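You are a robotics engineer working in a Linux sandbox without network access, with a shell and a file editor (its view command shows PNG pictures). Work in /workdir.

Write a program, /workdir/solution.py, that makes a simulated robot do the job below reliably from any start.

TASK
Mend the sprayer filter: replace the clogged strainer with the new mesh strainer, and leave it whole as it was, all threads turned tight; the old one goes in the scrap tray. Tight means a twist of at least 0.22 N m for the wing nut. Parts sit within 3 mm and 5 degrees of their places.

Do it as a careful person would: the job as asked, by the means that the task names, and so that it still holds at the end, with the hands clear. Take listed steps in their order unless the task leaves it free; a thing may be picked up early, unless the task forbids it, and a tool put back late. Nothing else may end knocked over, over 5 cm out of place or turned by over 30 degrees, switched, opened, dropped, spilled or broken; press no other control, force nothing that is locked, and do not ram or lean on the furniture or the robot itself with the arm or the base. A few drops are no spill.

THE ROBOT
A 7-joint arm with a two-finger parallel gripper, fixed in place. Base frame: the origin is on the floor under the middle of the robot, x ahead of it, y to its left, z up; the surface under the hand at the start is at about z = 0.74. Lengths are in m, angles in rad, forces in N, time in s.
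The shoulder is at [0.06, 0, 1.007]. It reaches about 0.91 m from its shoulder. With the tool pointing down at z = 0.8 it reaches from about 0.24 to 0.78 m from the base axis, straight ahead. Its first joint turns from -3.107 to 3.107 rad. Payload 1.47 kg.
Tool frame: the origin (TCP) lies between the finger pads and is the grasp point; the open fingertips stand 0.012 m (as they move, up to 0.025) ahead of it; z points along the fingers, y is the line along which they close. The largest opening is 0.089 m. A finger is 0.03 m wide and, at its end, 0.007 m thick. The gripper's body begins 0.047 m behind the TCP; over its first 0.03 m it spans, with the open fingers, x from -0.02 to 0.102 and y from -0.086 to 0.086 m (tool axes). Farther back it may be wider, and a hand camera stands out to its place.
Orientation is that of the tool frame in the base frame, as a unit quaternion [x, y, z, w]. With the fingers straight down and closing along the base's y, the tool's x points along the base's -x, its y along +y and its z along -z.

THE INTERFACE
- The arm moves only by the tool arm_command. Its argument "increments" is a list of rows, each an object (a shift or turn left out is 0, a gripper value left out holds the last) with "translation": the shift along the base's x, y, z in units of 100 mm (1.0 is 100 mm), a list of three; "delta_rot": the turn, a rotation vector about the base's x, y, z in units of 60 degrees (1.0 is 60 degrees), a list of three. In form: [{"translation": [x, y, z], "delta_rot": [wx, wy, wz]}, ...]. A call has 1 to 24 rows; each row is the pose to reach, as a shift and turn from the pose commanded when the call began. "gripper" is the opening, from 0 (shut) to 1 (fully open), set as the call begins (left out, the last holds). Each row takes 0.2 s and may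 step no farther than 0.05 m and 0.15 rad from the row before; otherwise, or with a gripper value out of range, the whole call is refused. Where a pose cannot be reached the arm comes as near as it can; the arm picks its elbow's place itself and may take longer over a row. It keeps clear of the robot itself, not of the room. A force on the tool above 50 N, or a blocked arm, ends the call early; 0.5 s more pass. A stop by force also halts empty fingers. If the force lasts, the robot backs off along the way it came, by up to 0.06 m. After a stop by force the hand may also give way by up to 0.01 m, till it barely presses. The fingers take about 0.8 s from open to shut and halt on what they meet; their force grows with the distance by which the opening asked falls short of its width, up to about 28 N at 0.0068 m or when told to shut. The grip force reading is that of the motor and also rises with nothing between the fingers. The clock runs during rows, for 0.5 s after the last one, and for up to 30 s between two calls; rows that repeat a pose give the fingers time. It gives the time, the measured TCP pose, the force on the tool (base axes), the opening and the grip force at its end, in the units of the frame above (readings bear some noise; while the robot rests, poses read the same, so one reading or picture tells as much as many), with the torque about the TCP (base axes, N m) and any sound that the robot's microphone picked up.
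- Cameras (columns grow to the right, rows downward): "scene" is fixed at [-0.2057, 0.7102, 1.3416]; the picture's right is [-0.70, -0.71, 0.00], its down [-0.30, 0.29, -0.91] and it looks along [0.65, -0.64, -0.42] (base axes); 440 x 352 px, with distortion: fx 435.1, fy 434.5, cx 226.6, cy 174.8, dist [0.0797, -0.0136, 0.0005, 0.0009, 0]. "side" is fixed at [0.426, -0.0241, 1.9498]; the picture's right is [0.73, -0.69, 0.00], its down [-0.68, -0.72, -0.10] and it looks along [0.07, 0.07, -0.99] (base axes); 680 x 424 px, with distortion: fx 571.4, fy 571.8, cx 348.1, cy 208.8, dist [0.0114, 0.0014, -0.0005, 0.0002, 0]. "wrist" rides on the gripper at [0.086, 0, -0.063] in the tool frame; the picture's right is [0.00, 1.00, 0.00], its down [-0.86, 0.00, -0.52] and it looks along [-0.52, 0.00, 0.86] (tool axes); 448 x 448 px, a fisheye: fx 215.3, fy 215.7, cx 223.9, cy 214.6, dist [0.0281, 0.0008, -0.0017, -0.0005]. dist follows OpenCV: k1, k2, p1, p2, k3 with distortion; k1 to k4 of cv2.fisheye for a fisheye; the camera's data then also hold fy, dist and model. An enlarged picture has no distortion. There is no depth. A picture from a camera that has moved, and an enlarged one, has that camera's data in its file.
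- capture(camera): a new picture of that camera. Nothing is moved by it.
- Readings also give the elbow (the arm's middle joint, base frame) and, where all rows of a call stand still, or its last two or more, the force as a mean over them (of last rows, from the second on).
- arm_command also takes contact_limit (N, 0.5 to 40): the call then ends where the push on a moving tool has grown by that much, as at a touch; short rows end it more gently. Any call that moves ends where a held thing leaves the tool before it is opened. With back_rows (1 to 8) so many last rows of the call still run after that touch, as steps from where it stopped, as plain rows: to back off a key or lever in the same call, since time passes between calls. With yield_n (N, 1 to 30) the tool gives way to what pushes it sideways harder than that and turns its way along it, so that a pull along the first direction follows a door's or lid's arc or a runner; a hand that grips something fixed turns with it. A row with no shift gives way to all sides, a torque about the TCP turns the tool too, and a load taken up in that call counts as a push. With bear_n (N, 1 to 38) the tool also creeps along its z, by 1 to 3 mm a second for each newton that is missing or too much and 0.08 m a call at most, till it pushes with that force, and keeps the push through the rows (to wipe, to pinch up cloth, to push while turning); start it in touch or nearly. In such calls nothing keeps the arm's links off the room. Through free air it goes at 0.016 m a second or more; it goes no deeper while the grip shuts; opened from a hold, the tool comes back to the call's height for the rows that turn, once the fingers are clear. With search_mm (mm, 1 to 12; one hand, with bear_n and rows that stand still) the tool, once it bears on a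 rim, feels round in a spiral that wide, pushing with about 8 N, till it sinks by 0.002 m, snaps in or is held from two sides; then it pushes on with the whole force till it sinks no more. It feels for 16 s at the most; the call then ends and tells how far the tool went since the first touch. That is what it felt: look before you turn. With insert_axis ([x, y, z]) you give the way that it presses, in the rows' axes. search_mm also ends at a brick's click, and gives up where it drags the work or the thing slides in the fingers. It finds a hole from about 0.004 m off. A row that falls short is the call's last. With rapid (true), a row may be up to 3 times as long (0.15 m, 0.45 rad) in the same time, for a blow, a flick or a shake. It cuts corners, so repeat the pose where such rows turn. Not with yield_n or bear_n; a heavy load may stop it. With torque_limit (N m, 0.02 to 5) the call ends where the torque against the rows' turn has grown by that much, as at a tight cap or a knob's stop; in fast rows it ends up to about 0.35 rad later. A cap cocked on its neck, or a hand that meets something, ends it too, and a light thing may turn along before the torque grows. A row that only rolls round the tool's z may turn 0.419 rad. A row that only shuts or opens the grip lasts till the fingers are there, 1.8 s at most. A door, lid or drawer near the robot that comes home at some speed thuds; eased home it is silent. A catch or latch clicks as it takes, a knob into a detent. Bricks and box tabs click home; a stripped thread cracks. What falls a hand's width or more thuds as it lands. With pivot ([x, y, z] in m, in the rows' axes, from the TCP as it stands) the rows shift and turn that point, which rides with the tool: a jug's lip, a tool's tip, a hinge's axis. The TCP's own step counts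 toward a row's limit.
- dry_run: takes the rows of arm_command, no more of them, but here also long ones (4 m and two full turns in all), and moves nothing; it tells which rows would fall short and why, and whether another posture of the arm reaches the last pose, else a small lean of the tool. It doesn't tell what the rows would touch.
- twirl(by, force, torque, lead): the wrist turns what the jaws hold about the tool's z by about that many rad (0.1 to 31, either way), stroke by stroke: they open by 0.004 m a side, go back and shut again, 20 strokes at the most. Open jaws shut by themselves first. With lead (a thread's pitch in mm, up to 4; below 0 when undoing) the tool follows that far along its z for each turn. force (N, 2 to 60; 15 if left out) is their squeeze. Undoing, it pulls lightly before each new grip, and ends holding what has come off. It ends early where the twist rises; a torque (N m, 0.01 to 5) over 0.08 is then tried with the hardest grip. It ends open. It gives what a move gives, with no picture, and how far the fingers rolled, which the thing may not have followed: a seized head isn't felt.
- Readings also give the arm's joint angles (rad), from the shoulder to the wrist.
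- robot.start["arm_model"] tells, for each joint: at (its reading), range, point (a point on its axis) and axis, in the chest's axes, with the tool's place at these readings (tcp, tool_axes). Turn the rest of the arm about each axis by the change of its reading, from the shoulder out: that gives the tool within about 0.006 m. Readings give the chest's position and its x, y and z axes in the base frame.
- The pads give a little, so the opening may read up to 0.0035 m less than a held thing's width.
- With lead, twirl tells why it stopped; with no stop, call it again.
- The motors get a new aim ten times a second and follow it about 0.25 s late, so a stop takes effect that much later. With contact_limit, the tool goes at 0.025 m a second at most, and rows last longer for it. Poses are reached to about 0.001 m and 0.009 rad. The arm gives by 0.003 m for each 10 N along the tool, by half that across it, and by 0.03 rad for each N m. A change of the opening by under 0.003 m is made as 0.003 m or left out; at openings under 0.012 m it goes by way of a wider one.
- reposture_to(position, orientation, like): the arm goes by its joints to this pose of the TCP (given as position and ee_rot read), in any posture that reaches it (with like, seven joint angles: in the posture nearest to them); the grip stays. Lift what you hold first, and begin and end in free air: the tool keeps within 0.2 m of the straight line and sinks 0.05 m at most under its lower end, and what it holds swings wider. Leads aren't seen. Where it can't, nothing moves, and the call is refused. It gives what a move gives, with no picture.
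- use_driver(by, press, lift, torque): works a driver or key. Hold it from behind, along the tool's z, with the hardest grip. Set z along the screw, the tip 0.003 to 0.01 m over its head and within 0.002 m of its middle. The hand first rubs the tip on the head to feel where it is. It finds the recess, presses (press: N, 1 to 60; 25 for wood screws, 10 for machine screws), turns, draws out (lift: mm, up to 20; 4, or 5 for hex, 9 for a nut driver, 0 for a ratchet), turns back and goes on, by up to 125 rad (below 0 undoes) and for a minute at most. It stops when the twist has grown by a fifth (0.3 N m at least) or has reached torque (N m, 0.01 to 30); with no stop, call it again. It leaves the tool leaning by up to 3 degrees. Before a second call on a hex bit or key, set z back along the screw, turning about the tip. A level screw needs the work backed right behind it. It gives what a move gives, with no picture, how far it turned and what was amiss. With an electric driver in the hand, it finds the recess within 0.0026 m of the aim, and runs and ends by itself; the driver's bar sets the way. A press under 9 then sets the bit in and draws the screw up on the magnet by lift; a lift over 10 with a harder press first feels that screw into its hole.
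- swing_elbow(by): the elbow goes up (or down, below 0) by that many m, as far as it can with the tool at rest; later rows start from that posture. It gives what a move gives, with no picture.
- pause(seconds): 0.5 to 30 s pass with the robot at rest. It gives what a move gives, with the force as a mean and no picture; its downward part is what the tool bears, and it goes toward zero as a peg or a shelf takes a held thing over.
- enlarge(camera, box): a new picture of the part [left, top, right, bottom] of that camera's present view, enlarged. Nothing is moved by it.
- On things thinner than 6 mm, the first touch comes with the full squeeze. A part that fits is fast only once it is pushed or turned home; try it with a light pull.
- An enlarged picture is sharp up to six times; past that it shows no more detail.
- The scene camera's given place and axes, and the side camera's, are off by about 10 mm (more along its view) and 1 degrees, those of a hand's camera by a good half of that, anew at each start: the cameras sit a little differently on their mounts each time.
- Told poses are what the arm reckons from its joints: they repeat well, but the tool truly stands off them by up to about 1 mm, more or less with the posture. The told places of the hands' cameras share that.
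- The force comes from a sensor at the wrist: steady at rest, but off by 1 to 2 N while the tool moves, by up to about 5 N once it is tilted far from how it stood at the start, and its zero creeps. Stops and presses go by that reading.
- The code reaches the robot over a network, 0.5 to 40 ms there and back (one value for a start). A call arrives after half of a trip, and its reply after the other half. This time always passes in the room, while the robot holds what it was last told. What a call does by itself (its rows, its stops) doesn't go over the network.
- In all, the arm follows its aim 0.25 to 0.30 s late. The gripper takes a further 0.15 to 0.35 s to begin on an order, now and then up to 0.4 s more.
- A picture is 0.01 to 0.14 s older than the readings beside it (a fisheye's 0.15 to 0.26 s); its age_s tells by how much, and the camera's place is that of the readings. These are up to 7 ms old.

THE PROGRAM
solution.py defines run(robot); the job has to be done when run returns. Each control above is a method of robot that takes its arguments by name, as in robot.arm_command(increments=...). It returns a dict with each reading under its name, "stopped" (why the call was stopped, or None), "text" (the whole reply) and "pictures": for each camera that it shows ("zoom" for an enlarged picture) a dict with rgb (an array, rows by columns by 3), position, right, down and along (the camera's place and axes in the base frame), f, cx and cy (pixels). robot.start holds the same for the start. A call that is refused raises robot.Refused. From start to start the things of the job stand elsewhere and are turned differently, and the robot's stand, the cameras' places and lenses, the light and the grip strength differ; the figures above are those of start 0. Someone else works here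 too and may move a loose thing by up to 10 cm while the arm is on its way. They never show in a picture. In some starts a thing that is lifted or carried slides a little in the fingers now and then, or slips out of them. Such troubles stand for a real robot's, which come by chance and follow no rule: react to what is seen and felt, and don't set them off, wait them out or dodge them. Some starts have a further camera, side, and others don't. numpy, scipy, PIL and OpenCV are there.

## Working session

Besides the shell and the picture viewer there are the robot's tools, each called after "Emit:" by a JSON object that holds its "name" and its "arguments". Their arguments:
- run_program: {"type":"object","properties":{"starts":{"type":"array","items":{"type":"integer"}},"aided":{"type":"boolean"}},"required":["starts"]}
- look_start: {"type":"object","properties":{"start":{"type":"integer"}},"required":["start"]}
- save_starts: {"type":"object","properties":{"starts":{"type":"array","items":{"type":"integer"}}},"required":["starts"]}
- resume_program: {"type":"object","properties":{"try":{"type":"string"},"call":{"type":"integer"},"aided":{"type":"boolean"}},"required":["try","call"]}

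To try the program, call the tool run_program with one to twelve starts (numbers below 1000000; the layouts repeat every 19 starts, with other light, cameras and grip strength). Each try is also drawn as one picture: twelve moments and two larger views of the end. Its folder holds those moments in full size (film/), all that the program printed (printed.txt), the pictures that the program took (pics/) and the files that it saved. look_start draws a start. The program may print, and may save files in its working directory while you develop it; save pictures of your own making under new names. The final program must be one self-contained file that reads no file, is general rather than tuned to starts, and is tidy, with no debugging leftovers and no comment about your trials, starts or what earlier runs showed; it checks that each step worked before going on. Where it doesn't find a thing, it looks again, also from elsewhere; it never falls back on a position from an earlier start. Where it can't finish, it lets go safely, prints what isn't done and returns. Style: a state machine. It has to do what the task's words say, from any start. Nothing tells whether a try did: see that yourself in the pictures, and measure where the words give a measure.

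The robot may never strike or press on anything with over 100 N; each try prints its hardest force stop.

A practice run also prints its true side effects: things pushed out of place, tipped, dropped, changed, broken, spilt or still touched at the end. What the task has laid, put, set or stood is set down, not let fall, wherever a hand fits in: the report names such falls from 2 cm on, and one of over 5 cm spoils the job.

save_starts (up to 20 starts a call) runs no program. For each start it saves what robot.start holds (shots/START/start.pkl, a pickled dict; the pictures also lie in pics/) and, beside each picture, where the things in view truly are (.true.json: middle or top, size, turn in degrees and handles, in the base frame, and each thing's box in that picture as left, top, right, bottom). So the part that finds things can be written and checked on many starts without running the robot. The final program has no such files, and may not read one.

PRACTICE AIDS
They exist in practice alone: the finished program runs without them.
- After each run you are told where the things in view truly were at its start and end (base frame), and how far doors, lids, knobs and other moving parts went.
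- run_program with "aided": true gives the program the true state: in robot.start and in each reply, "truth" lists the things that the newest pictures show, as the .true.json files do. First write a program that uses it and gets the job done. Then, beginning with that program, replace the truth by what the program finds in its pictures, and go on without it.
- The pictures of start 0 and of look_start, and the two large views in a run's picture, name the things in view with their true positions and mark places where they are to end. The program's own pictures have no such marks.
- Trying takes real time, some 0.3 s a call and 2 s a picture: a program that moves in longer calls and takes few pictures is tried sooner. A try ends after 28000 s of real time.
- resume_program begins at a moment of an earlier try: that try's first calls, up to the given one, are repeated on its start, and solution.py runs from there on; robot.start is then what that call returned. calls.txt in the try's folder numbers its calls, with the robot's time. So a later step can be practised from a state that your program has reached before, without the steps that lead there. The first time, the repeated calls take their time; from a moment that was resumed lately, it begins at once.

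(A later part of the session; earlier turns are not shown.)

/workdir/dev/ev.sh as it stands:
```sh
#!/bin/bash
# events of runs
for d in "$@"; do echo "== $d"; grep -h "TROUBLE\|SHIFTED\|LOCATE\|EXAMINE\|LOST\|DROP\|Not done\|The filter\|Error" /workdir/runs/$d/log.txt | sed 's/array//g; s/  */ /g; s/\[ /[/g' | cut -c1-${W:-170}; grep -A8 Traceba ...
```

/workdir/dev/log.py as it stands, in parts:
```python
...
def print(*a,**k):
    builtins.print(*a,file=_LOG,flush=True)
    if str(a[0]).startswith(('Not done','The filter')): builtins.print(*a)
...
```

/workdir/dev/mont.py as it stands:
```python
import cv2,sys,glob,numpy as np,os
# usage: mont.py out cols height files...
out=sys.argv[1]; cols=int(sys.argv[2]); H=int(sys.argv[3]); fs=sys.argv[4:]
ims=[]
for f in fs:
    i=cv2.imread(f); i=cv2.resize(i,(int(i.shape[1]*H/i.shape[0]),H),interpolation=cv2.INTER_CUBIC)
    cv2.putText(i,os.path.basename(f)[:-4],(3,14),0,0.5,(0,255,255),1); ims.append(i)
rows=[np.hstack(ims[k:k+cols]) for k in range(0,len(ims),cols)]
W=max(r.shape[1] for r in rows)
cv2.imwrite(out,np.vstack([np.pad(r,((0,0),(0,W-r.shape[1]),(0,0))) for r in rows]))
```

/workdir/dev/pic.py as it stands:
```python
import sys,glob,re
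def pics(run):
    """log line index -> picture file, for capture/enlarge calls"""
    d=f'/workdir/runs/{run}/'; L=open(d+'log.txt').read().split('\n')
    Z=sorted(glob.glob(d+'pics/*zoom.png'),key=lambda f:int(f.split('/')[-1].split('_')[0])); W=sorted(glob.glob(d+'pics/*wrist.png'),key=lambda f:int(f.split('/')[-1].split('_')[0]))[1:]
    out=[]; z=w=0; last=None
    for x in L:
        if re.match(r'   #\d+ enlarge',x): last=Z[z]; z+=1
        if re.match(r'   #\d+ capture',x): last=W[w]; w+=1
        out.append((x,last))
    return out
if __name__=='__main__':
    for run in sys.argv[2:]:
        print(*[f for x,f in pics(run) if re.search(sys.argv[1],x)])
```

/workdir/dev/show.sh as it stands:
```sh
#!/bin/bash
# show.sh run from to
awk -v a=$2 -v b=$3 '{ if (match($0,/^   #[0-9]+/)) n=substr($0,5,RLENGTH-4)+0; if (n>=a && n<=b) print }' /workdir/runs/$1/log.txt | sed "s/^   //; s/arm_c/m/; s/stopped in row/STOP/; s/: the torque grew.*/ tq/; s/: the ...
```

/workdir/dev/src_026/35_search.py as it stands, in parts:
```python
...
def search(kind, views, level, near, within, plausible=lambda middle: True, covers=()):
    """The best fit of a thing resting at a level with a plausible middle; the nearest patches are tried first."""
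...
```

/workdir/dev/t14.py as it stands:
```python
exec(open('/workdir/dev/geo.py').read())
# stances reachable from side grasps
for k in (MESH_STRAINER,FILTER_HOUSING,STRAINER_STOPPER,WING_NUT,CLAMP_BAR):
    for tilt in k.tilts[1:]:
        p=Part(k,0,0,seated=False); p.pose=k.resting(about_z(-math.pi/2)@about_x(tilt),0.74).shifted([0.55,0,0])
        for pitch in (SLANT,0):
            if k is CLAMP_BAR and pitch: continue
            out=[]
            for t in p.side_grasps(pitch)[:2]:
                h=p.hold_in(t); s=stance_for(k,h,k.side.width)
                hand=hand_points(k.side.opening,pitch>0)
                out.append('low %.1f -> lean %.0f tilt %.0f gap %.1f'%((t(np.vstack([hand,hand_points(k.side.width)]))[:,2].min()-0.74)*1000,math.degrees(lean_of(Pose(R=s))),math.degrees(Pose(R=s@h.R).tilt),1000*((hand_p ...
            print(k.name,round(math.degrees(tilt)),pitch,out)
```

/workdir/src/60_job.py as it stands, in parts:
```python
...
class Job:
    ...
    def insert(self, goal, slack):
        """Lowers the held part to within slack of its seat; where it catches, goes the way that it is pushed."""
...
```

Emit:
{"name": "run_program", "arguments": {"starts": [0,1,2,5,7,8,10,12,13,14,17,18], "aided": true}}

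```text
start 0: the program ran to its end; ended at 1266 s after 734 calls; force stops 0; side effects: none; picture: runs/027_start0/film.png
truly, at the start (base frame, m): mesh strainer middle [0.397, -0.067, 0.778], turned -146.0 degrees; filter housing middle [0.52, 0.07, 0.84], turned -90.0 degrees; clamp bar middle [0.52, 0.07, 0.9], turned -90.0 degrees; wing nut middle [0.52, 0.118, 0.919], turned -90.0 degrees; wing nut middle [0.52, 0.022, 0.919], turned -90.0 degrees; scrap tray top [0.455, 0.379, 0.744], turned -85.0 degrees
truly, at the end (base frame, m): mesh strainer middle [0.52, 0.071, 0.832], turned 124.0 degrees; strainer stopper middle [0.336, -0.13, 0.753], turned 83.0 degrees; filter housing middle [0.417, 0.219, 0.794], turned -150.0 degrees; clamp bar middle [0.615, 0.256, 0.746], turned -150.0 degrees; wing nut middle [0.653, 0.148, 0.753], turned -178.0 degrees; wing nut middle [0.713, 0.034, 0.748], turned -106.0 degrees; clogged strainer middle [0.455, 0.378, 0.782], turned -156.0 degrees; scrap tray top [0.455, 0.379, 0.744], turned -85.0 degrees; peg block middle [0.399, -0.125, 0.758], turned -57.0 degrees; leaflet middle [0.696, -0.242, 0.873], turned -82.0 degrees
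Not done, because could not pick up the stopper: the stopper is not in its place; the housing is not in its place; the clamp bar is not in its place; the wing nut is not in its place; the wing nut is not in its place; the wing nuts are not tightened.

start 1: the program ran to its end; ended at 522 s after 282 calls; force stops 0; side effects: sf nut1 on the floor; picture: runs/027_start1/film.png
truly, at the start (base frame, m): mesh strainer middle [0.547, 0.327, 0.778], turned 123.0 degrees; filter housing middle [0.46, 0.488, 0.84], turned -45.0 degrees; clamp bar middle [0.46, 0.488, 0.9], turned -45.0 degrees; wing nut middle [0.426, 0.522, 0.919], turned -45.0 degrees; wing nut middle [0.493, 0.454, 0.919], turned -45.0 degrees; scrap tray top [0.208, 0.623, 0.744], turned -80.0 degrees
truly, at the end (base frame, m): mesh strainer middle [0.547, 0.327, 0.778], turned 123.0 degrees; filter housing middle [0.46, 0.488, 0.84], turned -45.0 degrees; clamp bar middle [0.46, 0.488, 0.9], turned -45.0 degrees; wing nut middle [0.339, 0.422, 0.753], turned -93.0 degrees; wing nut middle [0.517, -0.022, 0.008], turned -172.0 degrees; scrap tray top [0.208, 0.623, 0.744], turned -80.0 degrees
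Not done, because the wing nut is nowhere to be seen: the clogged strainer is not in the tray; the mesh strainer is not in its place; the wing nut is not in its place; the wing nut is not in its place; the wing nuts are not tightened.

start 2: the program ran to its end; ended at 841 s after 517 calls; force stops 0; side effects: none; picture: runs/027_start2/film.png
truly, at the start (base frame, m): mesh strainer middle [0.458, -0.134, 0.778], turned 65.0 degrees; filter housing middle [0.52, 0.02, 0.84], turned -90.0 degrees; clamp bar middle [0.52, 0.02, 0.9], turned -90.0 degrees; wing nut middle [0.52, 0.068, 0.919], turned -90.0 degrees; wing nut middle [0.52, -0.028, 0.919], turned -90.0 degrees; scrap tray top [0.465, 0.253, 0.744], turned -56.0 degrees
truly, at the end (base frame, m): mesh strainer middle [0.52, 0.02, 0.832], turned -25.0 degrees; strainer stopper middle [0.436, -0.352, 0.753], turned -100.0 degrees; filter housing middle [0.382, 0.062, 0.794], turned -150.0 degrees; clamp bar middle [0.652, 0.188, 0.746], turned -150.0 degrees; wing nut middle [0.652, 0.062, 0.753], turned 179.0 degrees; wing nut middle [0.569, 0.037, 0.759], turned -95.0 degrees; clogged strainer middle [0.465, 0.254, 0.782], turned -151.0 degrees; scrap tray top [0.465, 0.253, 0.744], turned -56.0 degrees; peg block middle [0.51, -0.25, 0.758], turned -82.0 degrees; leaflet middle [0.719, -0.321, 0.873], turned -77.0 degrees
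Not done, because could not put down the stopper: the stopper is not in its place; the housing is not in its place; the clamp bar is not in its place; the wing nut is not in its place; the wing nut is not in its place; the wing nuts are not tightened.

start 5: the program ran to its end; ended at 1040 s after 650 calls; force stops 0; side effects: none; picture: runs/027_start5/film.png
truly, at the start (base frame, m): mesh strainer middle [0.432, -0.174, 0.778], turned 53.0 degrees; filter housing middle [0.52, 0.02, 0.84], turned -90.0 degrees; clamp bar middle [0.52, 0.02, 0.9], turned -90.0 degrees; wing nut middle [0.52, 0.068, 0.919], turned -90.0 degrees; wing nut middle [0.52, -0.028, 0.919], turned -90.0 degrees; scrap tray top [0.407, 0.269, 0.744], turned -117.0 degrees; peg block middle [0.51, -0.25, 0.758], turned -82.0 degrees
truly, at the end (base frame, m): mesh strainer middle [0.52, 0.02, 0.832], turned -37.0 degrees; strainer stopper middle [0.4, -0.118, 0.753], turned -34.0 degrees; filter housing middle [0.382, 0.062, 0.794], turned -142.0 degrees; clamp bar middle [0.634, 0.14, 0.746], turned 58.0 degrees; wing nut middle [0.652, 0.098, 0.753], turned 174.0 degrees; wing nut middle [0.563, 0.207, 0.753], turned 28.0 degrees; clogged strainer middle [0.407, 0.268, 0.758], turned 120.0 degrees; scrap tray top [0.407, 0.269, 0.744], turned -117.0 degrees; peg block middle [0.51, -0.25, 0.758], turned -82.0 degrees; leaflet middle [0.751, -0.276, 0.873], turned -97.0 degrees
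Not done, because could not put down the stopper: the stopper is not in its place; the housing is not in its place; the clamp bar is not in its place; the wing nut is not in its place; the wing nut is not in its place; the wing nuts are not tightened.

start 7: the program ran to its end; ended at 1411 s after 777 calls; force stops 0; side effects: none; picture: runs/027_start7/film.png
truly, at the start (base frame, m): mesh strainer middle [0.587, -0.263, 0.778], turned 5.0 degrees; filter housing middle [0.52, 0.07, 0.84], turned -90.0 degrees; clamp bar middle [0.52, 0.07, 0.9], turned -90.0 degrees; wing nut middle [0.52, 0.118, 0.919], turned -90.0 degrees; wing nut middle [0.52, 0.022, 0.919], turned -90.0 degrees; scrap tray top [0.589, 0.343, 0.744], turned -85.0 degrees; peg block middle [0.51, -0.2, 0.758], turned -82.0 degrees
truly, at the end (base frame, m): mesh strainer middle [0.521, 0.069, 0.832], turned -170.0 degrees; strainer stopper middle [0.502, 0.165, 0.759], turned -12.0 degrees; filter housing middle [0.653, 0.184, 0.794], turned -150.0 degrees; clamp bar middle [0.418, -0.105, 0.746], turned -180.0 degrees; wing nut middle [0.653, 0.076, 0.753], turned -179.0 degrees; wing nut middle [0.497, 0.18, 0.749], turned -164.0 degrees; clogged strainer middle [0.588, 0.342, 0.782], turned -150.0 degrees; scrap tray top [0.589, 0.343, 0.744], turned -85.0 degrees; scrap tray middle [0.589, 0.343, 0.76], turned -85.0 degrees
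Not done, because could not pick up the stopper: the stopper is not in its place; the housing is not in its place; the clamp bar is not in its place; the wing nut is not in its place; the wing nut is not in its place; the wing nuts are not tightened.

start 8: the program ran to its end; ended at 1092 s after 659 calls; force stops 0; side effects: none; picture: runs/027_start8/film.png
truly, at the start (base frame, m): mesh strainer middle [0.459, -0.068, 0.778], turned 145.0 degrees; filter housing middle [0.52, 0.07, 0.84], turned -90.0 degrees; clamp bar middle [0.52, 0.07, 0.9], turned -90.0 degrees; wing nut middle [0.52, 0.118, 0.919], turned -90.0 degrees; wing nut middle [0.52, 0.022, 0.919], turned -90.0 degrees; scrap tray top [0.628, 0.371, 0.744], turned -107.0 degrees
truly, at the end (base frame, m): mesh strainer middle [0.521, 0.07, 0.832], turned 25.0 degrees; strainer stopper middle [0.417, 0.311, 0.753], turned 20.0 degrees; filter housing middle [0.382, 0.041, 0.794], turned -90.0 degrees; clamp bar middle [0.382, 0.166, 0.746], turned -120.0 degrees; wing nut middle [0.652, 0.113, 0.753], turned -179.0 degrees; wing nut middle [0.472, 0.257, 0.753], turned -146.0 degrees; clogged strainer middle [0.626, 0.371, 0.782], turned -149.0 degrees; scrap tray top [0.628, 0.371, 0.744], turned -107.0 degrees; scrap tray middle [0.628, 0.371, 0.76], turned -107.0 degrees
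Not done, because could not put down the stopper: the stopper is not in its place; the housing is not in its place; the clamp bar is not in its place; the wing nut is not in its place; the wing nut is not in its place; the wing nuts are not tightened.

start 10: the program ran to its end; ended at 1008 s after 543 calls; force stops 0; side effects: sf hat on the floor; picture: runs/027_start10/film.png
truly, at the start (base frame, m): mesh strainer middle [0.589, 0.367, 0.778], turned 90.0 degrees; filter housing middle [0.46, 0.488, 0.84], turned -45.0 degrees; clamp bar middle [0.46, 0.488, 0.9], turned -45.0 degrees; wing nut middle [0.426, 0.522, 0.919], turned -45.0 degrees; wing nut middle [0.493, 0.454, 0.919], turned -45.0 degrees; scrap tray top [0.261, 0.6, 0.744], turned -67.0 degrees
truly, at the end (base frame, m): mesh strainer middle [0.459, 0.488, 0.832], turned 45.0 degrees; filter housing middle [0.538, 0.224, 0.794], turned -120.0 degrees; clamp bar middle [0.43, 0.296, 0.746], turned -180.0 degrees; wing nut middle [0.339, 0.422, 0.753], turned -88.0 degrees; wing nut middle [0.474, 0.402, 0.759], turned -80.0 degrees; clogged strainer middle [0.261, 0.598, 0.782], turned -125.0 degrees; scrap tray top [0.261, 0.6, 0.744], turned -67.0 degrees; peg block middle [0.643, 0.29, 0.758], turned -37.0 degrees; leaflet middle [0.915, 0.433, 0.873], turned -38.0 degrees
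Not done, because could not pick up the stopper: the stopper is not in its place; the housing is not in its place; the clamp bar is not in its place; the wing nut is not in its place; the wing nut is not in its place; the wing nuts are not tightened.

start 12: the program ran to its end; ended at 1724 s after 972 calls; force stops 0; side effects: sf bowl on the floor; picture: runs/027_start12/film.png
truly, at the start (base frame, m): mesh strainer middle [0.659, 0.175, 0.778], turned 136.0 degrees; filter housing middle [0.389, 0.417, 0.84], turned -45.0 degrees; clamp bar middle [0.389, 0.417, 0.9], turned -45.0 degrees; wing nut middle [0.355, 0.451, 0.919], turned -45.0 degrees; wing nut middle [0.423, 0.383, 0.919], turned -45.0 degrees; scrap tray top [0.15, 0.557, 0.744], turned -11.0 degrees; peg block middle [0.573, 0.219, 0.758], turned -37.0 degrees
truly, at the end (base frame, m): mesh strainer middle [0.389, 0.417, 0.832], turned 116.0 degrees; strainer stopper middle [0.246, 0.514, 0.755], turned -118.0 degrees; filter housing middle [0.6, 0.624, 0.026], turned -31.0 degrees; clamp bar middle [0.413, 0.172, 0.746], turned 120.0 degrees; wing nut middle [0.423, 0.286, 0.753], turned -107.0 degrees; wing nut middle [0.268, 0.351, 0.753], turned -91.0 degrees; clogged strainer middle [0.15, 0.556, 0.782], turned 49.0 degrees; scrap tray top [0.151, 0.557, 0.744], turned -11.0 degrees; scrap tray middle [0.151, 0.557, 0.76], turned -11.0 degrees
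Not done, because could not pick up the stopper: the stopper is not in its place; the housing is not in its place; the clamp bar is not in its place; the wing nut is not in its place; the wing nut is not in its place; the wing nuts are not tightened.

start 13: the program ran to its end; ended at 1084 s after 658 calls; force stops 0; side effects: none; picture: runs/027_start13/film.png
truly, at the start (base frame, m): mesh strainer middle [0.367, 0.39, 0.778], turned 10.0 degrees; filter housing middle [0.354, 0.523, 0.84], turned -45.0 degrees; clamp bar middle [0.354, 0.523, 0.9], turned -45.0 degrees; wing nut middle [0.32, 0.557, 0.919], turned -45.0 degrees; wing nut middle [0.387, 0.489, 0.919], turned -45.0 degrees; scrap tray top [0.121, 0.612, 0.744], turned -18.0 degrees; scrap tray middle [0.121, 0.612, 0.76], turned -18.0 degrees
truly, at the end (base frame, m): mesh strainer middle [0.353, 0.524, 0.832], turned -34.0 degrees; strainer stopper middle [0.468, 0.259, 0.753], turned -110.0 degrees; filter housing middle [0.252, 0.368, 0.794], turned -120.0 degrees; clamp bar middle [0.54, 0.187, 0.746], turned -150.0 degrees; wing nut middle [0.232, 0.441, 0.753], turned -99.0 degrees; wing nut middle [0.396, 0.278, 0.753], turned -120.0 degrees; clogged strainer middle [0.12, 0.611, 0.782], turned -85.0 degrees; scrap tray top [0.121, 0.612, 0.744], turned -18.0 degrees; peg block middle [0.537, 0.325, 0.758], turned -37.0 degrees; leaflet middle [0.746, 0.486, 0.873], turned -56.0 degrees
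Not done, because could not pick up the stopper: the stopper is not in its place; the housing is not in its place; the clamp bar is not in its place; the wing nut is not in its place; the wing nut is not in its place; the wing nuts are not tightened.

start 14: the program ran to its end; ended at 1248 s after 716 calls; force stops 0; side effects: none; picture: runs/027_start14/film.png
truly, at the start (base frame, m): mesh strainer middle [0.439, -0.17, 0.778], turned -153.0 degrees; filter housing middle [0.52, 0.07, 0.84], turned -90.0 degrees; clamp bar middle [0.52, 0.07, 0.9], turned -90.0 degrees; wing nut middle [0.52, 0.118, 0.919], turned -90.0 degrees; wing nut middle [0.52, 0.022, 0.919], turned -90.0 degrees; scrap tray top [0.612, 0.338, 0.744], turned -68.0 degrees
truly, at the end (base frame, m): mesh strainer middle [0.52, 0.069, 0.832], turned 162.0 degrees; strainer stopper middle [0.538, -0.131, 0.753], turned 136.0 degrees; filter housing middle [0.4, -0.051, 0.794], turned -176.0 degrees; clamp bar middle [0.383, 0.166, 0.746], turned -120.0 degrees; wing nut middle [0.652, 0.148, 0.753], turned 179.0 degrees; wing nut middle [0.472, 0.255, 0.753], turned -151.0 degrees; clogged strainer middle [0.612, 0.338, 0.782], turned -156.0 degrees; peg block middle [0.511, -0.201, 0.758], turned -83.0 degrees; leaflet middle [0.77, -0.207, 0.873], turned -109.0 degrees
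Not done, because could not pick up the stopper: the stopper is not in its place; the housing is not in its place; the clamp bar is not in its place; the wing nut is not in its place; the wing nut is not in its place; the wing nuts are not tightened.

start 17: the program ran to its end; ended at 847 s after 439 calls; force stops 0; side effects: sf hat on the floor; picture: runs/027_start17/film.png
truly, at the start (base frame, m): mesh strainer middle [0.55, -0.117, 0.778], turned -140.0 degrees; filter housing middle [0.47, 0.02, 0.84], turned -90.0 degrees; clamp bar middle [0.47, 0.02, 0.9], turned -90.0 degrees; wing nut middle [0.47, 0.068, 0.919], turned -90.0 degrees; wing nut middle [0.47, -0.028, 0.919], turned -90.0 degrees; scrap tray top [0.565, 0.264, 0.744], turned -74.0 degrees
truly, at the end (base frame, m): mesh strainer middle [0.55, -0.117, 0.778], turned -140.0 degrees; filter housing middle [0.405, -0.156, 0.794], turned 172.0 degrees; clamp bar middle [0.369, 0.206, 0.746], turned -150.0 degrees; wing nut middle [0.625, 0.082, 0.753], turned 23.0 degrees; wing nut middle [0.567, 0.14, 0.753], turned 47.0 degrees; clogged strainer middle [0.471, 0.02, 0.832], turned -86.0 degrees; scrap tray top [0.565, 0.264, 0.744], turned -74.0 degrees
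Not done, because the stopper is nowhere to be seen: the clogged strainer is not in the tray; the mesh strainer is not in its place; the stopper is not in its place; the housing is not in its place; the clamp bar is not in its place; the wing nut is not in its place; the wing nut is not in its place; the wing nuts are not tightened.

start 18: the program ran to its end; ended at 1024 s after 584 calls; force stops 0; side effects: none; picture: runs/027_start18/film.png
truly, at the start (base frame, m): mesh strainer middle [0.562, -0.143, 0.778], turned 8.0 degrees; filter housing middle [0.52, 0.02, 0.84], turned -90.0 degrees; clamp bar middle [0.52, 0.02, 0.9], turned -90.0 degrees; wing nut middle [0.52, 0.068, 0.919], turned -90.0 degrees; wing nut middle [0.52, -0.028, 0.919], turned -90.0 degrees; scrap tray top [0.507, 0.348, 0.744], turned -105.0 degrees; peg block middle [0.51, -0.25, 0.758], turned -82.0 degrees
truly, at the end (base frame, m): mesh strainer middle [0.52, 0.019, 0.832], turned -15.0 degrees; strainer stopper middle [0.521, 0.02, 0.875], turned 90.0 degrees; filter housing middle [0.528, 0.168, 0.794], turned -142.0 degrees; clamp bar middle [0.399, 0.188, 0.746], turned -150.0 degrees; wing nut middle [0.592, 0.085, 0.753], turned 29.0 degrees; wing nut middle [0.752, 0.201, 0.749], turned -105.0 degrees; clogged strainer middle [0.505, 0.349, 0.782], turned 27.0 degrees; scrap tray top [0.507, 0.348, 0.744], turned -105.0 degrees; scrap tray middle [0.507, 0.348, 0.76], turned -105.0 degrees; peg block middle [0.51, -0.25, 0.758], turned -82.0 degrees; leaflet middle [0.76, -0.24, 0.873], turned -100.0 degrees
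Not done, because the housing is nowhere to be seen: the housing is not in its place; the clamp bar is not in its place; the wing nut is not in its place; the wing nut is not in its place; the wing nuts are not tightened.
```

```bash
cd /workdir && W=170 dev/ev.sh 027_start2 | head; grep -n "STATE\|SIGHT\|GRASP" runs/027_start2/log.txt | tail -42 | head -24 | cut -c1-150; W=170 dev/ev.sh 027_start13 | head -20
```

```text
== 027_start2
 DROP wing nut (569.9 33.0 947.0 y58.1 t0.5) #187
 TROUBLE PARK Slipped wing nut #190
 LOCATE wing nut lost (568.1 37.5 741.1 y86.1 t0.0) mid [568.1 37.5 753.8] q 0.79 sup 0.79 TRUE [(([652., 62., 753.]), 179.0, 0), (([569., 37., 759.]), -95.0, 0)] 1s
 EXAMINE wing nut (568.9 37.2 746.9 y85.8 t0.4) mid [568.9 37.1 759.6] q 0.72 sup 0.72 TRUE [(([652., 62., 753.]), 179.0, 0), (([569., 37., 759.]), -95.0, 0)] 1s
 DROP stopper (565.5 111.4 943.9 y-114.5 t0.1) #250
 TROUBLE PARK Slipped stopper #253
 LOCATE stopper lost (538.0 131.9 747.2 y141.6 t51.0) mid [544. 139.5 755. ] q 0.65 sup 0.75 TRUE [(([543., 139., 753.]), -113.0, 116)] 1s
 EXAMINE stopper (554.0 143.7 758.9 y-62.8 t115.4) mid [543.8 138.8 753.5] q 0.73 sup 0.73 TRUE [(([543., 139., 753.]), -113.0, 116)] 1s
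 TROUBLE PARK Stuck could not put down the stopper stopper #508
473:STATE PICK stopper #388
474:  GRASP stopper (430.4 -356.0 771.1 y30.0 t130.2) room 24
478:  SIGHT stopper loose (446.3 -346.7 758.9 y-58.7 t116.0) d(tool) [ 0.1 -0.1  0.8] q 0.69 0.70 
479:  GRASP stopper (430.9 -355.5 771.1 y29.9 t130.2) room 24
487:STATE PARK stopper #397
496:STATE PICK stopper #404
497:  GRASP stopper (431.2 -355.6 771.1 y30.0 t130.2) room 24
501:  SIGHT stopper loose (446.6 -346.6 758.9 y-58.7 t116.0) d(tool) [-0.1  0.   0.3] q 0.69 0.71 
502:  GRASP stopper (431.3 -355.5 771.1 y29.9 t130.2) room 24
509:STATE PARK stopper #412
518:STATE PICK stopper #419
519:  GRASP stopper (430.8 -355.3 771.1 y30.0 t130.2) room 24
523:  SIGHT stopper loose (446.4 -346.0 758.9 y-58.3 t116.0) d(tool) [ 0.1 -0.2  0.5] q 0.69 0.71 
524:  GRASP stopper (431.1 -355.0 771.1 y30.3 t130.2) room 24
532:STATE PARK stopper #428
541:STATE PICK stopper #435
542:  GRASP stopper (448.4 -356.0 771.1 y29.9 t130.2) room 24
546:  SIGHT stopper loose (463.2 -347.5 758.9 y-58.9 t116.0) d(tool) [-0.7  0.  -0.2] q 0.65 0.69 
547:  GRASP stopper (447.8 -356.3 771.1 y29.7 t130.2) room 24
555:STATE PARK stopper #444
564:STATE PICK stopper #451
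565:  GRASP stopper (430.3 -355.6 771.1 y29.9 t130.2) room 24
569:  SIGHT stopper loose (445.9 -346.6 758.9 y-58.5 t116.0) d(tool) [-0.   0.   0.4] q 0.68 0.69 
570:  GRASP stopper (430.6 -355.5 771.1 y30.1 t130.2) room 24
== 027_start13
 DROP stopper (328.9 519.7 942.3 y-52.5 t0.0) #247
 TROUBLE PARK Slipped stopper #250
 LOCATE stopper lost (207.8 481.7 757.9 y145.3 t116.0) mid [214.2 490.9 752.4] q 0.76 sup 0.76 TRUE [(([215., 492., 753.]), -166.0, 116)] 2s
 EXAMINE stopper (208.0 481.8 759.0 y145.1 t115.7) mid [214.4 491.1 753.5] q 0.72 sup 0.72 TRUE [(([215., 492., 753.]), -166.0, 116)] 1s
 DROP clogged strainer (352.4 522.8 833.1 y-44.9 t0.1) #275
 TROUBLE PICK Slipped clogged strainer #278
 LOCATE clogged strainer lost (351.8 523.7 792.2 y-44.9 t0.5) mid [351.8 523.4 830.2] q 0.80 sup 0.80 TRUE [(([353., 523., 832.]), -40.0, 0)] 7s
 EXAMINE clogged strainer (351.9 523.4 792.7 y-44.9 t0.1) mid [351.9 523.4 830.7] q 0.80 sup 0.80 TRUE [(([353., 523., 832.]), -40.0, 0)] 1s
 LOCATE stopper lost (214.9 491.3 739.7 y0.0 t0.0) mid [214.9 491.3 752.2] q 0.75 sup 0.75 TRUE [(([215., 492., 753.]), -166.0, 116)] 1s
 EXAMINE stopper (208.0 482.0 758.3 y146.8 t115.5) mid [214.4 491.3 752.9] q 0.71 sup 0.71 TRUE [(([215., 492., 753.]), -166.0, 116)] 1s
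 LOCATE stopper lost (211.1 500.0 745.8 y17.7 t51.0) mid [214.1 490.8 753.7] q 0.76 sup 0.76 TRUE [(([215., 492., 753.]), -166.0, 116)] 1s
 EXAMINE stopper (207.7 482.2 757.9 y147.6 t115.5) mid [214. 491.5 752.6] q 0.77 sup 0.77 TRUE [(([215., 492., 753.]), -166.0, 116)] 2s
 LOCATE stopper lost (211.9 500.6 745.9 y15.4 t51.0) mid [214.5 491.2 753.7] q 0.76 sup 0.76 TRUE [(([215., 492., 753.]), -166.0, 116)] 1s
 EXAMINE stopper (207.9 482.2 759.1 y146.2 t115.5) mid [214.3 491.5 753.7] q 0.73 sup 0.73 TRUE [(([215., 492., 753.]), -166.0, 116)] 1s
 LOCATE stopper lost (212.6 500.3 745.9 y12.2 t51.0) mid [214.7 490.8 753.7] q 0.75 sup 0.75 TRUE [(([215., 492., 753.]), -166.0, 116)] 1s
 EXAMINE stopper (208.1 482.1 758.3 y146.3 t115.5) mid [214.4 491.4 752.9] q 0.75 sup 0.75 TRUE [(([215., 492., 753.]), -166.0, 116)] 1s
 TROUBLE PARK Slipped stopper #516
 LOCATE stopper lost (400.1 308.3 745.7 y-145.7 t51.0) mid [394.7 316.3 753.6] q 0.78 sup 0.78 TRUE [(([396., 316., 753.]), 105.0, 116)] 1s
 EXAMINE stopper (399.6 306.1 758.7 y-156.5 t115.2) mid [394.3 316.1 753.3] q 0.74 sup 0.74 TRUE [(([396., 316., 753.]), 105.0, 116)] 2s
```

```bash
cd /workdir && python3 dev/t14.py; dev/show.sh 027_start13 345 420 150 | grep -v "capture\|m19\|m20" | head -50
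```

```text
mesh strainer 90 0.87 ['low 2.0 -> lean 40 tilt 0 gap 34.7', 'low 2.0 -> lean 40 tilt 0 gap 34.7']
mesh strainer 90 0 ['low 2.0 -> lean 0 tilt 90 gap 2.0', 'low 2.0 -> lean 0 tilt 90 gap 2.0']
housing 90 0.87 ['low 10.2 -> lean 40 tilt 0 gap 60.7']
housing 90 0 ['low 10.2 -> lean 0 tilt 90 gap 10.2', 'low 10.2 -> lean 0 tilt 90 gap 10.2']
housing 180 0.87 ['low 65.0 -> lean 40 tilt 90 gap 5.9', 'low 65.0 -> lean 40 tilt 90 gap 5.8']
housing 180 0 ['low 71.4 -> lean 0 tilt 180 gap 71.4', 'low 71.4 -> lean 0 tilt 180 gap 71.4']
stopper 51 0.87 ['low 2.0 -> lean 1 tilt 0 gap 2.0']
stopper 51 0 ['low 2.0 -> lean 0 tilt 51 gap 2.0', 'low 2.0 -> lean 0 tilt 51 gap 2.0']
stopper 116 0.87 ['low 3.3 -> lean 50 tilt 116 gap 3.3']
stopper 116 0 ['low 3.3 -> lean 0 tilt 116 gap 3.3', 'low 3.3 -> lean 0 tilt 116 gap 3.3']
stopper 180 0.87 ['low 4.5 -> lean 14 tilt 116 gap 2.1', 'low 4.5 -> lean 14 tilt 116 gap 2.1']
stopper 180 0 ['low 4.5 -> lean 0 tilt 180 gap 4.5', 'low 4.5 -> lean 0 tilt 180 gap 4.5']
wing nut 90 0.87 ['low 2.0 -> lean 30 tilt 11 gap 5.2']
wing nut 90 0 ['low 2.0 -> lean 0 tilt 90 gap 2.0', 'low 2.0 -> lean 58 tilt 32 gap 5.3']
wing nut 117 0.87 ['low 2.0 -> lean 36 tilt 32 gap 4.2']
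wing nut 117 0 ['low 2.0 -> lean 0 tilt 117 gap 2.0', 'low 2.0 -> lean 0 tilt 117 gap 2.0']
clamp bar 90 0 ['low 17.0 -> lean 38 tilt 52 gap 9.0', 'low 17.0 -> lean 38 tilt 52 gap 9.0']
 SIGHT stopper loose (208.8 481.9 757.8 y145.3 t116.0) d(tool) [ 0.5 0.6 -0.2] q 0.74 0.73 
 GRASP stopper (213.6 488.9 767.3 y55.9 t0.0) room -20
#347 t568 m1 (213.6 488.1 813.0 y55.5 t0.3) F [-0.2 0.5 0.5] Tz 0.0 w48.4 
#348 t571 m12 (213.3 489.3 787.6 y55.9 t0.3) F [-0.3 0.9 1. ] Tz 0.0 w48.4 {cl: 5} STOP 9 touch
#349 t572 m3 (214.0 487.9 812.6 y55.9 t0.3) F [-0.3 0.8 0.3] Tz 0.0 w48.4 
STATE SEEK stopper #349
#350 t577 m21 (215.7 490.2 1049.0 y-48.0 t0.4) F [-0.3 0.5 0.3] Tz 0.0 w48.4 
#351 t578 m2 (215.5 490.2 1048.7 y-48.0 t0.3) F [-0.3 0.5 0.2] Tz 0.0 w48.4 
 LOCATE stopper lost (214.9 491.3 739.7 y0.0 t0.0) mid [214.9 491.3 752.2] q 0.75 sup 0.75 TRUE [(array([215., 492., 753.]), -166.0, 116)] 1s
#360 t591 m5 (214.8 490.4 1048.8 y-167.4 t0.3) F [-0.4 0.5 0.4] Tz 0.01 w48.4 
 EXAMINE stopper (208.0 482.0 758.3 y146.8 t115.5) mid [214.4 491.3 752.9] q 0.71 sup 0.71 TRUE [(array([215., 492., 753.]), -166.0, 116)] 1s
STATE PICK stopper #368
 GRASP stopper (212.9 489.0 767.3 y55.7 t0.0) room -40
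#369 t609 m21 (213.2 488.5 880.6 y55.5 t0.3) F [-0.8 0.6 0.3] Tz 0.0 w48.4 {g: 0.541} 
#370 t613 m2 (212.7 488.0 812.4 y55.5 t0.3) F [-0.3 0.5 0.8] Tz 0.01 w48.4 {cl: 8, g: 0.541} 
 SIGHT stopper loose (208.9 481.7 757.8 y146.9 t116.0) d(tool) [ 0.2 0.9 -0.4] q 0.72 0.73 
 GRASP stopper (213.7 488.7 767.3 y55.8 t0.0) room -40
#373 t614 m1 (214.0 488.1 812.4 y55.5 t0.3) F [-0.3 0.6 0.8] Tz 0.01 w48.4 
#374 t617 m12 (214.3 488.8 787.4 y55.5 t0.3) F [-0.7 0.4 0.9] Tz 0.01 w48.4 {cl: 5} STOP 10 touch
#375 t618 m3 (213.1 487.6 812.4 y56.1 t0.3) F [-0.2 0.4 0.7] Tz 0.01 w48.4 
STATE SEEK stopper #375
#376 t623 m21 (214.4 489.6 1048.2 y-47.8 t0.2) F [-0.5 0.5 0.4] Tz 0.01 w48.4 
#377 t624 m2 (214.5 489.5 1048.2 y-47.6 t0.2) F [-0.5 0.5 0.4] Tz 0.01 w48.4 
 LOCATE stopper lost (211.1 500.0 745.8 y17.7 t51.0) mid [214.1 490.8 753.7] q 0.76 sup 0.76 TRUE [(array([215., 492., 753.]), -166.0, 116)] 1s
#386 t638 m5 (213.4 489.6 1048.8 y-167.3 t0.1) F [-0.2 0.7 0.1] Tz 0.0 w48.4 
 EXAMINE stopper (207.7 482.2 757.9 y147.6 t115.5) mid [214. 491.5 752.6] q 0.77 sup 0.77 TRUE [(array([215., 492., 753.]), -166.0, 116)] 2s
STATE PICK stopper #394
 GRASP stopper (212.5 489.3 767.3 y56.1 t0.0) room -60
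#395 t656 m21 (212.2 488.6 880.1 y55.9 t0.0) F [-0.2 0.7 0.8] Tz 0.01 w48.4 {g: 0.541} 
#396 t659 m2 (211.6 487.8 811.7 y55.9 t0.0) F [0. 0.3 0.5] Tz 0.01 w48.4 {cl: 8, g: 0.541} 
 SIGHT stopper loose (208.9 482.0 757.8 y147.4 t116.0) d(tool) [ 0.5 1.1 -0.2] q 0.73 0.74 
 GRASP stopper (213.7 489.1 767.3 y55.9 t0.0) room -60
#399 t660 m1 (212.6 487.6 812.0 y55.9 t0.0) F [0.2 0.4 0.5] Tz 0.01 w48.4 
#400 t661 m1 (213.8 489.1 813.2 y55.9 t0.0) F [ 0. -0.1 0. ] Tz 0.0 w48.4 
#401 t664 m12 (213.9 490.5 787.5 y55.9 t0.1) F [-0.3 0.4 1. ] Tz 0.0 w48.4 {cl: 5} STOP 9 touch
#402 t665 m3 (214.2 487.9 812.5 y55.9 t0.1) F [-0.1 0.1 0.2] Tz 0.0 w48.4 
STATE SEEK stopper #402
#403 t670 m21 (215.6 490.5 1049.0 y-48.0 t0.2) F [ 0.1 0.4 -0.1] Tz 0.01 w48.4 
#404 t670 m2 (215.7 490.5 1049.1 y-47.9 t0.1) F [0.2 0.4 0.1] Tz 0.01 w48.4 
 LOCATE stopper lost (211.9 500.6 745.9 y15.4 t51.0) mid [214.5 491.2 753.7] q 0.76 sup 0.76 TRUE [(array([215., 492., 753.]), -166.0, 116)] 1s
#413 t684 m5 (214.7 490.1 1049.3 y-167.4 t0.2) F [0.2 0.5 0.1] Tz 0.0 w48.4 
```

```bash
cd /workdir && W=150 dev/ev.sh 027_start18 | tail -22;  W=130 dev/ev.sh 027_start10 | grep -v "LOCATE" | awk '/EXAMINE stopper/{if(++n>3)next}1' | head -20;  W=130 dev/ev.sh 027_start12 | grep -v "LOCATE" | awk '/EXAMINE stopper/{if(++n>3)next}1' | head -24
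```

```text
 DROP housing (528.3 167.2 943.0 y-142.4 t0.3) #450
 TROUBLE FIT Slipped housing #453
 LOCATE housing lost (527.9 167.6 739.0 y0.0 t0.0) mid [527.9 167.6 793. ] q 0.69 sup 0.69 TRUE [(([528., 168., 794.]), -142.0, 0)] 1s
 EXAMINE housing (527.8 167.8 738.2 y-0.0 t0.1) mid [527.9 167.8 792.2] q 0.47 sup 0.47 TRUE [(([528., 168., 794.]), -142.0, 0)] 1s
 LOCATE housing lost (884.2 650.6 765.3 y-88.3 t90.0) mid [830.2 649. 765.3] q 0.54 sup 0.54 TRUE [(([528., 168., 794.]), -142.0, 0)] 3s
 EXAMINE housing (888.8 652.5 767.0 y-89.5 t90.2) mid [834.8 652. 766.8] q 0.24 sup 0.24 TRUE [(([528., 168., 794.]), -142.0, 0)] 1s
 LOCATE housing lost (726.6 -178.4 807.3 y-171.8 t90.0) mid [718.9 -124.9 807.3] q 0.58 sup 0.58 TRUE [(([528., 168., 794.]), -142.0, 0)] 13s
 EXAMINE housing (715.5 -170.4 790.8 y175.3 t85.9) mid [720. -116.7 794.7] q 0.39 sup 0.39 TRUE [(([528., 168., 794.]), -142.0, 0)] 1s
 LOCATE housing lost (527.7 167.6 740.4 y0.0 t0.0) mid [527.7 167.6 794.4] q 0.79 sup 0.79 TRUE [(([528., 168., 794.]), -142.0, 0)] 1s
 EXAMINE housing (527.8 168.1 739.2 y0.0 t0.3) mid [528.1 168. 793.2] q 0.42 sup 0.42 TRUE [(([528., 168., 794.]), -142.0, 0)] 1s
 LOCATE housing lost (513.0 46.5 739.9 y0.0 t0.0) mid [513. 46.5 793.9] q 0.58 sup 0.58 TRUE [(([528., 168., 794.]), -142.0, 0)] 4s
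 EXAMINE housing (524.0 39.5 847.9 y0.0 t2.8) mid [525.9 37.8 794. ] q 0.33 sup 0.36 TRUE [(([528., 168., 794.]), -142.0, 0)] 1s
 LOCATE housing lost (706.3 -337.2 765.4 y-8.8 t90.0) mid [698. -390.6 765.4] q 0.69 sup 0.69 TRUE [(([528., 168., 794.]), -142.0, 0)] 6s
 EXAMINE housing (678.2 -432.9 767.8 y164.6 t93.3) mid [692.5 -380.9 764.7] q 0.44 sup 0.44 TRUE [(([528., 168., 794.]), -142.0, 0)] 1s
 LOCATE housing lost (527.8 167.3 740.6 y0.0 t0.0) mid [527.8 167.3 794.6] q 0.80 sup 0.80 TRUE [(([528., 168., 794.]), -142.0, 0)] 1s
 EXAMINE housing (527.9 167.9 738.2 y-0.0 t0.1) mid [528. 167.9 792.2] q 0.44 sup 0.44 TRUE [(([528., 168., 794.]), -142.0, 0)] 1s
 LOCATE housing lost (516.0 39.5 740.1 y0.0 t0.0) mid [516. 39.5 794.1] q 0.60 sup 0.60 TRUE [(([528., 168., 794.]), -142.0, 0)] 4s
 EXAMINE housing (525.3 38.0 847.0 y0.0 t2.5) mid [522.9 38.5 793.1] q 0.29 sup 0.33 TRUE [(([528., 168., 794.]), -142.0, 0)] 1s
 LOCATE housing lost (503.2 55.1 740.2 y0.0 t0.0) mid [503.2 55.1 794.2] q 0.51 sup 0.52 TRUE [(([528., 168., 794.]), -142.0, 0)] 6s
 EXAMINE housing (511.0 119.5 769.7 y0.2 t88.7) mid [511.2 65.5 770.9] q 0.36 sup 0.42 TRUE [(([528., 168., 794.]), -142.0, 0)] 1s
 TROUBLE SEEK Stuck the housing is nowhere to be seen housing #582
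Not done, because the housing is nowhere to be seen: the housing is not in its place; the clamp bar is not in its place; the wing nut is not in its pl
== 027_start10
 DROP wing nut (473.5 402.0 946.0 y100.1 t0.3) #190
 TROUBLE PARK Slipped wing nut #193
 EXAMINE wing nut (473.0 402.3 747.1 y100.5 t0.3) mid [473. 402.3 759.8] q 0.80 sup 0.80 TRUE [(([339., 422., 753.]), -88.0, 0), (
 DROP stopper (291.1 456.4 941.9 y-80.3 t0.4) #255
 TROUBLE PARK Slipped stopper #258
 EXAMINE stopper (250.4 335.9 806.5 y-44.7 t101.4) mid [241.7 327.2 804. ] q 0.24 sup 0.29 TRUE [] 1s
 EXAMINE stopper (263.1 303.0 766.2 y134.0 t104.7) mid [271.6 311.5 763.1] q 0.24 sup 0.26 TRUE [] 3s
 EXAMINE stopper (350.9 851.5 917.9 y-117.3 t121.5) mid [341.4 856.3 911.3] q 0.10 sup 0.18 TRUE [] 2s
 TROUBLE PICK Surprise stopper #378
 TROUBLE PICK Surprise stopper #389
 TROUBLE PICK Surprise stopper #400
 TROUBLE PICK Surprise stopper #411
 TROUBLE PICK Surprise stopper #422
 TROUBLE PICK Surprise stopper #433
 TROUBLE PICK Surprise stopper #444
 TROUBLE PICK Surprise stopper #455
 TROUBLE PICK Surprise stopper #466
 TROUBLE PICK Surprise stopper #477
 TROUBLE PICK Surprise stopper #488
== 027_start12
 DROP wing nut (423.1 285.9 948.5 y80.5 t0.2) #107
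 TROUBLE PARK Slipped wing nut #110
 EXAMINE wing nut (422.6 286.5 740.1 y73.6 t0.5) mid [422.6 286.4 752.8] q 0.81 sup 0.81 TRUE [(([423., 286., 753.]), -107.0, 0), 
 DROP housing (369.0 359.9 942.6 y-82.9 t0.4) #231
 TROUBLE PARK Slipped housing #234
 EXAMINE housing (403.8 394.0 731.0 y-0.1 t4.2) mid [401.9 390.5 784.9] q 0.34 sup 0.34 TRUE [(([600., 624., 26.]), -31.0, 90)] 1s
 EXAMINE housing (335.4 455.0 806.1 y45.1 t87.1) mid [373.6 416.9 808.8] q 0.49 sup 0.49 TRUE [(([600., 624., 26.]), -31.0, 90)] 1
 EXAMINE housing (336.1 455.6 803.0 y45.3 t86.5) mid [374.2 417.5 806.2] q 0.48 sup 0.48 TRUE [(([600., 624., 26.]), -31.0, 90)] 1
 EXAMINE housing (379.8 434.2 852.1 y-0.0 t2.2) mid [379.7 432.2 798.2] q 0.30 sup 0.33 TRUE [(([600., 624., 26.]), -31.0, 90)] 1s
 EXAMINE housing (336.1 455.8 805.1 y44.4 t86.8) mid [374.2 417.7 808.2] q 0.49 sup 0.49 TRUE [(([600., 624., 26.]), -31.0, 90)] 1
 EXAMINE housing (425.3 366.2 807.6 y-134.8 t90.3) mid [387. 404.3 807.2] q 0.49 sup 0.49 TRUE [(([600., 624., 26.]), -31.0, 90)] 
 EXAMINE housing (426.0 365.5 804.7 y-134.6 t87.7) mid [387.7 403.5 806.9] q 0.47 sup 0.47 TRUE [(([600., 624., 26.]), -31.0, 90)]
 EXAMINE housing (426.9 365.3 803.8 y-134.4 t86.0) mid [388.6 403.2 807.6] q 0.48 sup 0.48 TRUE [(([600., 624., 26.]), -31.0, 90)]
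 EXAMINE housing (442.3 348.9 803.9 y-135.0 t86.6) mid [404.2 387. 807.1] q 0.35 sup 0.35 TRUE [(([600., 624., 26.]), -31.0, 90)] 
 EXAMINE housing (346.3 465.0 809.3 y44.5 t87.8) mid [384.3 426.7 811.3] q 0.43 sup 0.43 TRUE [(([600., 624., 26.]), -31.0, 90)] 2
 EXAMINE housing (316.4 474.8 811.2 y44.3 t95.4) mid [354.4 436.9 806.1] q 0.38 sup 0.38 TRUE [(([600., 624., 26.]), -31.0, 90)] 1
 EXAMINE housing (429.8 339.0 766.1 y-156.7 t82.2) mid [408.5 388.1 773.4] q 0.31 sup 0.34 TRUE [(([600., 624., 26.]), -31.0, 90)]
 EXAMINE housing (875.2 199.4 758.5 y-134.6 t92.3) mid [837.4 237.9 756.3] q 0.58 sup 0.58 TRUE [(([600., 624., 26.]), -31.0, 90)]
 DROP clogged strainer (387.6 417.4 873.2 y-44.9 t0.1) #501
 TROUBLE PICK Slipped clogged strainer #504
 EXAMINE clogged strainer (389.1 418.4 792.9 y0.0 t0.2) mid [389.1 418.3 830.9] q 0.82 sup 0.82 TRUE [(([389., 417., 832.]), -41.0
 DROP stopper (303.9 585.3 880.9 y-179.9 t0.2) #582
 TROUBLE FIT Slipped stopper #585
```

```bash
cd /workdir && python3 - <<'EOF'
import sys; sys.path.insert(0,'dev')
from pic import pics
import re,subprocess
out=[]
for run,pat,k in (('027_start18','EXAMINE housing',0),('027_start12','EXAMINE housing .335',0),('027_start12','EXAMINE housing .875',0)):
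    P=pics(run); i=[n for n,(x,f) in enumerate(P) if re.search(pat,x)][k]
    fs=[]
    for x,f in P[:i][::-1]:
        if f not in fs: fs.append(f)
        if len(fs)==3: break
    out+=fs[::-1]
print(out)
subprocess.run(['python3','dev/mont.py','dev/a.png','3','330',*out])
EOF
dev/show.sh 027_start10 372 392 220 | grep -v capture | head -24; grep "EXAMINE stopper" runs/027_start10/log.txt | sed -n 4,5p | cut -c1-150
```

```text
['/workdir/runs/027_start18/pics/518_zoom.png', '/workdir/runs/027_start18/pics/521_zoom.png', '/workdir/runs/027_start18/pics/524_zoom.png', '/workdir/runs/027_start12/pics/296_zoom.png', '/workdir/runs/027_start12/pics/300_zoom.png', '/workdir/runs/027_start12/pics/303_zoom.png', '/workdir/runs/027_start12/pics/522_zoom.png', '/workdir/runs/027_start12/pics/526_zoom.png', '/workdir/runs/027_start12/pics/529_zoom.png']
#372 t714 m4 (458.5 489.1 915.4 y135.4 t0.2) F [-0.3 -0.1 -0.2] Tz -0.01 w42.0 
#373 t716 m1 (458.5 489.1 914.8 y135.4 t0.2) F [-0.2 -0.2 0.3] Tz 0.01 w0.0 {g: 0.0} 
#374 t717 m3 (458.8 488.3 901.8 y135.3 t0.3) F [-0.4 -0.2 0.6] Tz 0.01 w0.0 {cl: 4} 
#375 t719 m9 (459.7 488.5 894.5 y135.3 t0.0) F [-0.4 -0.1 0.3] Tz 0.0 w0.0 {cl: 3} STOP 7 touch
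 TOUCH 0.1
#376 t720 m1 (459.8 487.8 924.1 y135.3 t0.0) F [ 0.1 -0.5 0.1] Tz 0.01 w0.0 
STATE PICK stopper #376
 GRASP stopper (895.3 348.2 813.9 y19.7 t0.0) room -1249
#377 t723 m18 (577.0 480.6 912.9 y102.6 t0.1) F [-0.1 0.1 0.3] Tz 0.01 w47.7 {g: 0.541} [(out of reach, approached as far as the arm can, row 13 (row 13: the arm is stretched; short by 0.018 m and 0.07 rad))]
#378 t724 m5 (575.6 480.3 921.8 y103.0 t0.3) F [ 0. 0.1 -0.2] Tz 0.0 w47.7 [(out of reach, approached as far as the arm can, row 2 (row 2: the arm is stretched; short by 0.008 m and 0.0 rad))]
 TROUBLE PICK Surprise stopper #378
STATE SEEK stopper #378
#379 t727 m12 (498.9 408.7 1049.7 y163.3 t0.3) F [-0.3 -0.1 0.1] Tz 0.01 w47.7 
#382 t732 m19 (499.2 408.7 1050.1 y43.1 t0.2) F [ 0. -0.3 -0. ] Tz 0.0 w47.7 
#385 t738 m19 (499.4 408.8 1049.7 y-77.2 t0.4) F [-0.1 -0.1 -0.1] Tz 0.01 w47.7 
STATE PICK stopper #387
 GRASP stopper (895.3 348.2 813.9 y-160.3 t0.0) room -1249
#388 t742 m21 (598.0 414.8 998.0 y-5.2 t0.4) F [ 0.1 -0.3 0.2] Tz 0.0 w47.7 {g: 0.541} [(out of reach, approached as far as the arm can, row 12 (row 12: the arm is stretched; short by 0.011 m and 0.122 rad))]
#389 t743 m5 (597.1 414.3 999.8 y-5.3 t0.3) F [-0.2 -0.2 -0.1] Tz 0.01 w47.7 [(out of reach, approached as far as the arm can, row 1 (row 1: the arm is stretched; short by 0.005 m and 0.0 rad))]
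 TROUBLE PICK Surprise stopper #389
STATE SEEK stopper #389
#390 t746 m14 (534.9 366.4 1050.5 y-82.3 t0.2) F [-0.1 -0.1 0. ] Tz 0.01 w47.7 
  EXAMINE stopper (779.7 523.2 903.6 y99.9 t47.5) mid [788.9 524.5 912. ] q 0.34 sup 0.43 TRUE [] 1s
  EXAMINE stopper (889.2 346.0 793.3 y106.3 t43.4) mid [897.3 348.9 802.4] q 0.55 sup 0.63 TRUE [] 1s
```

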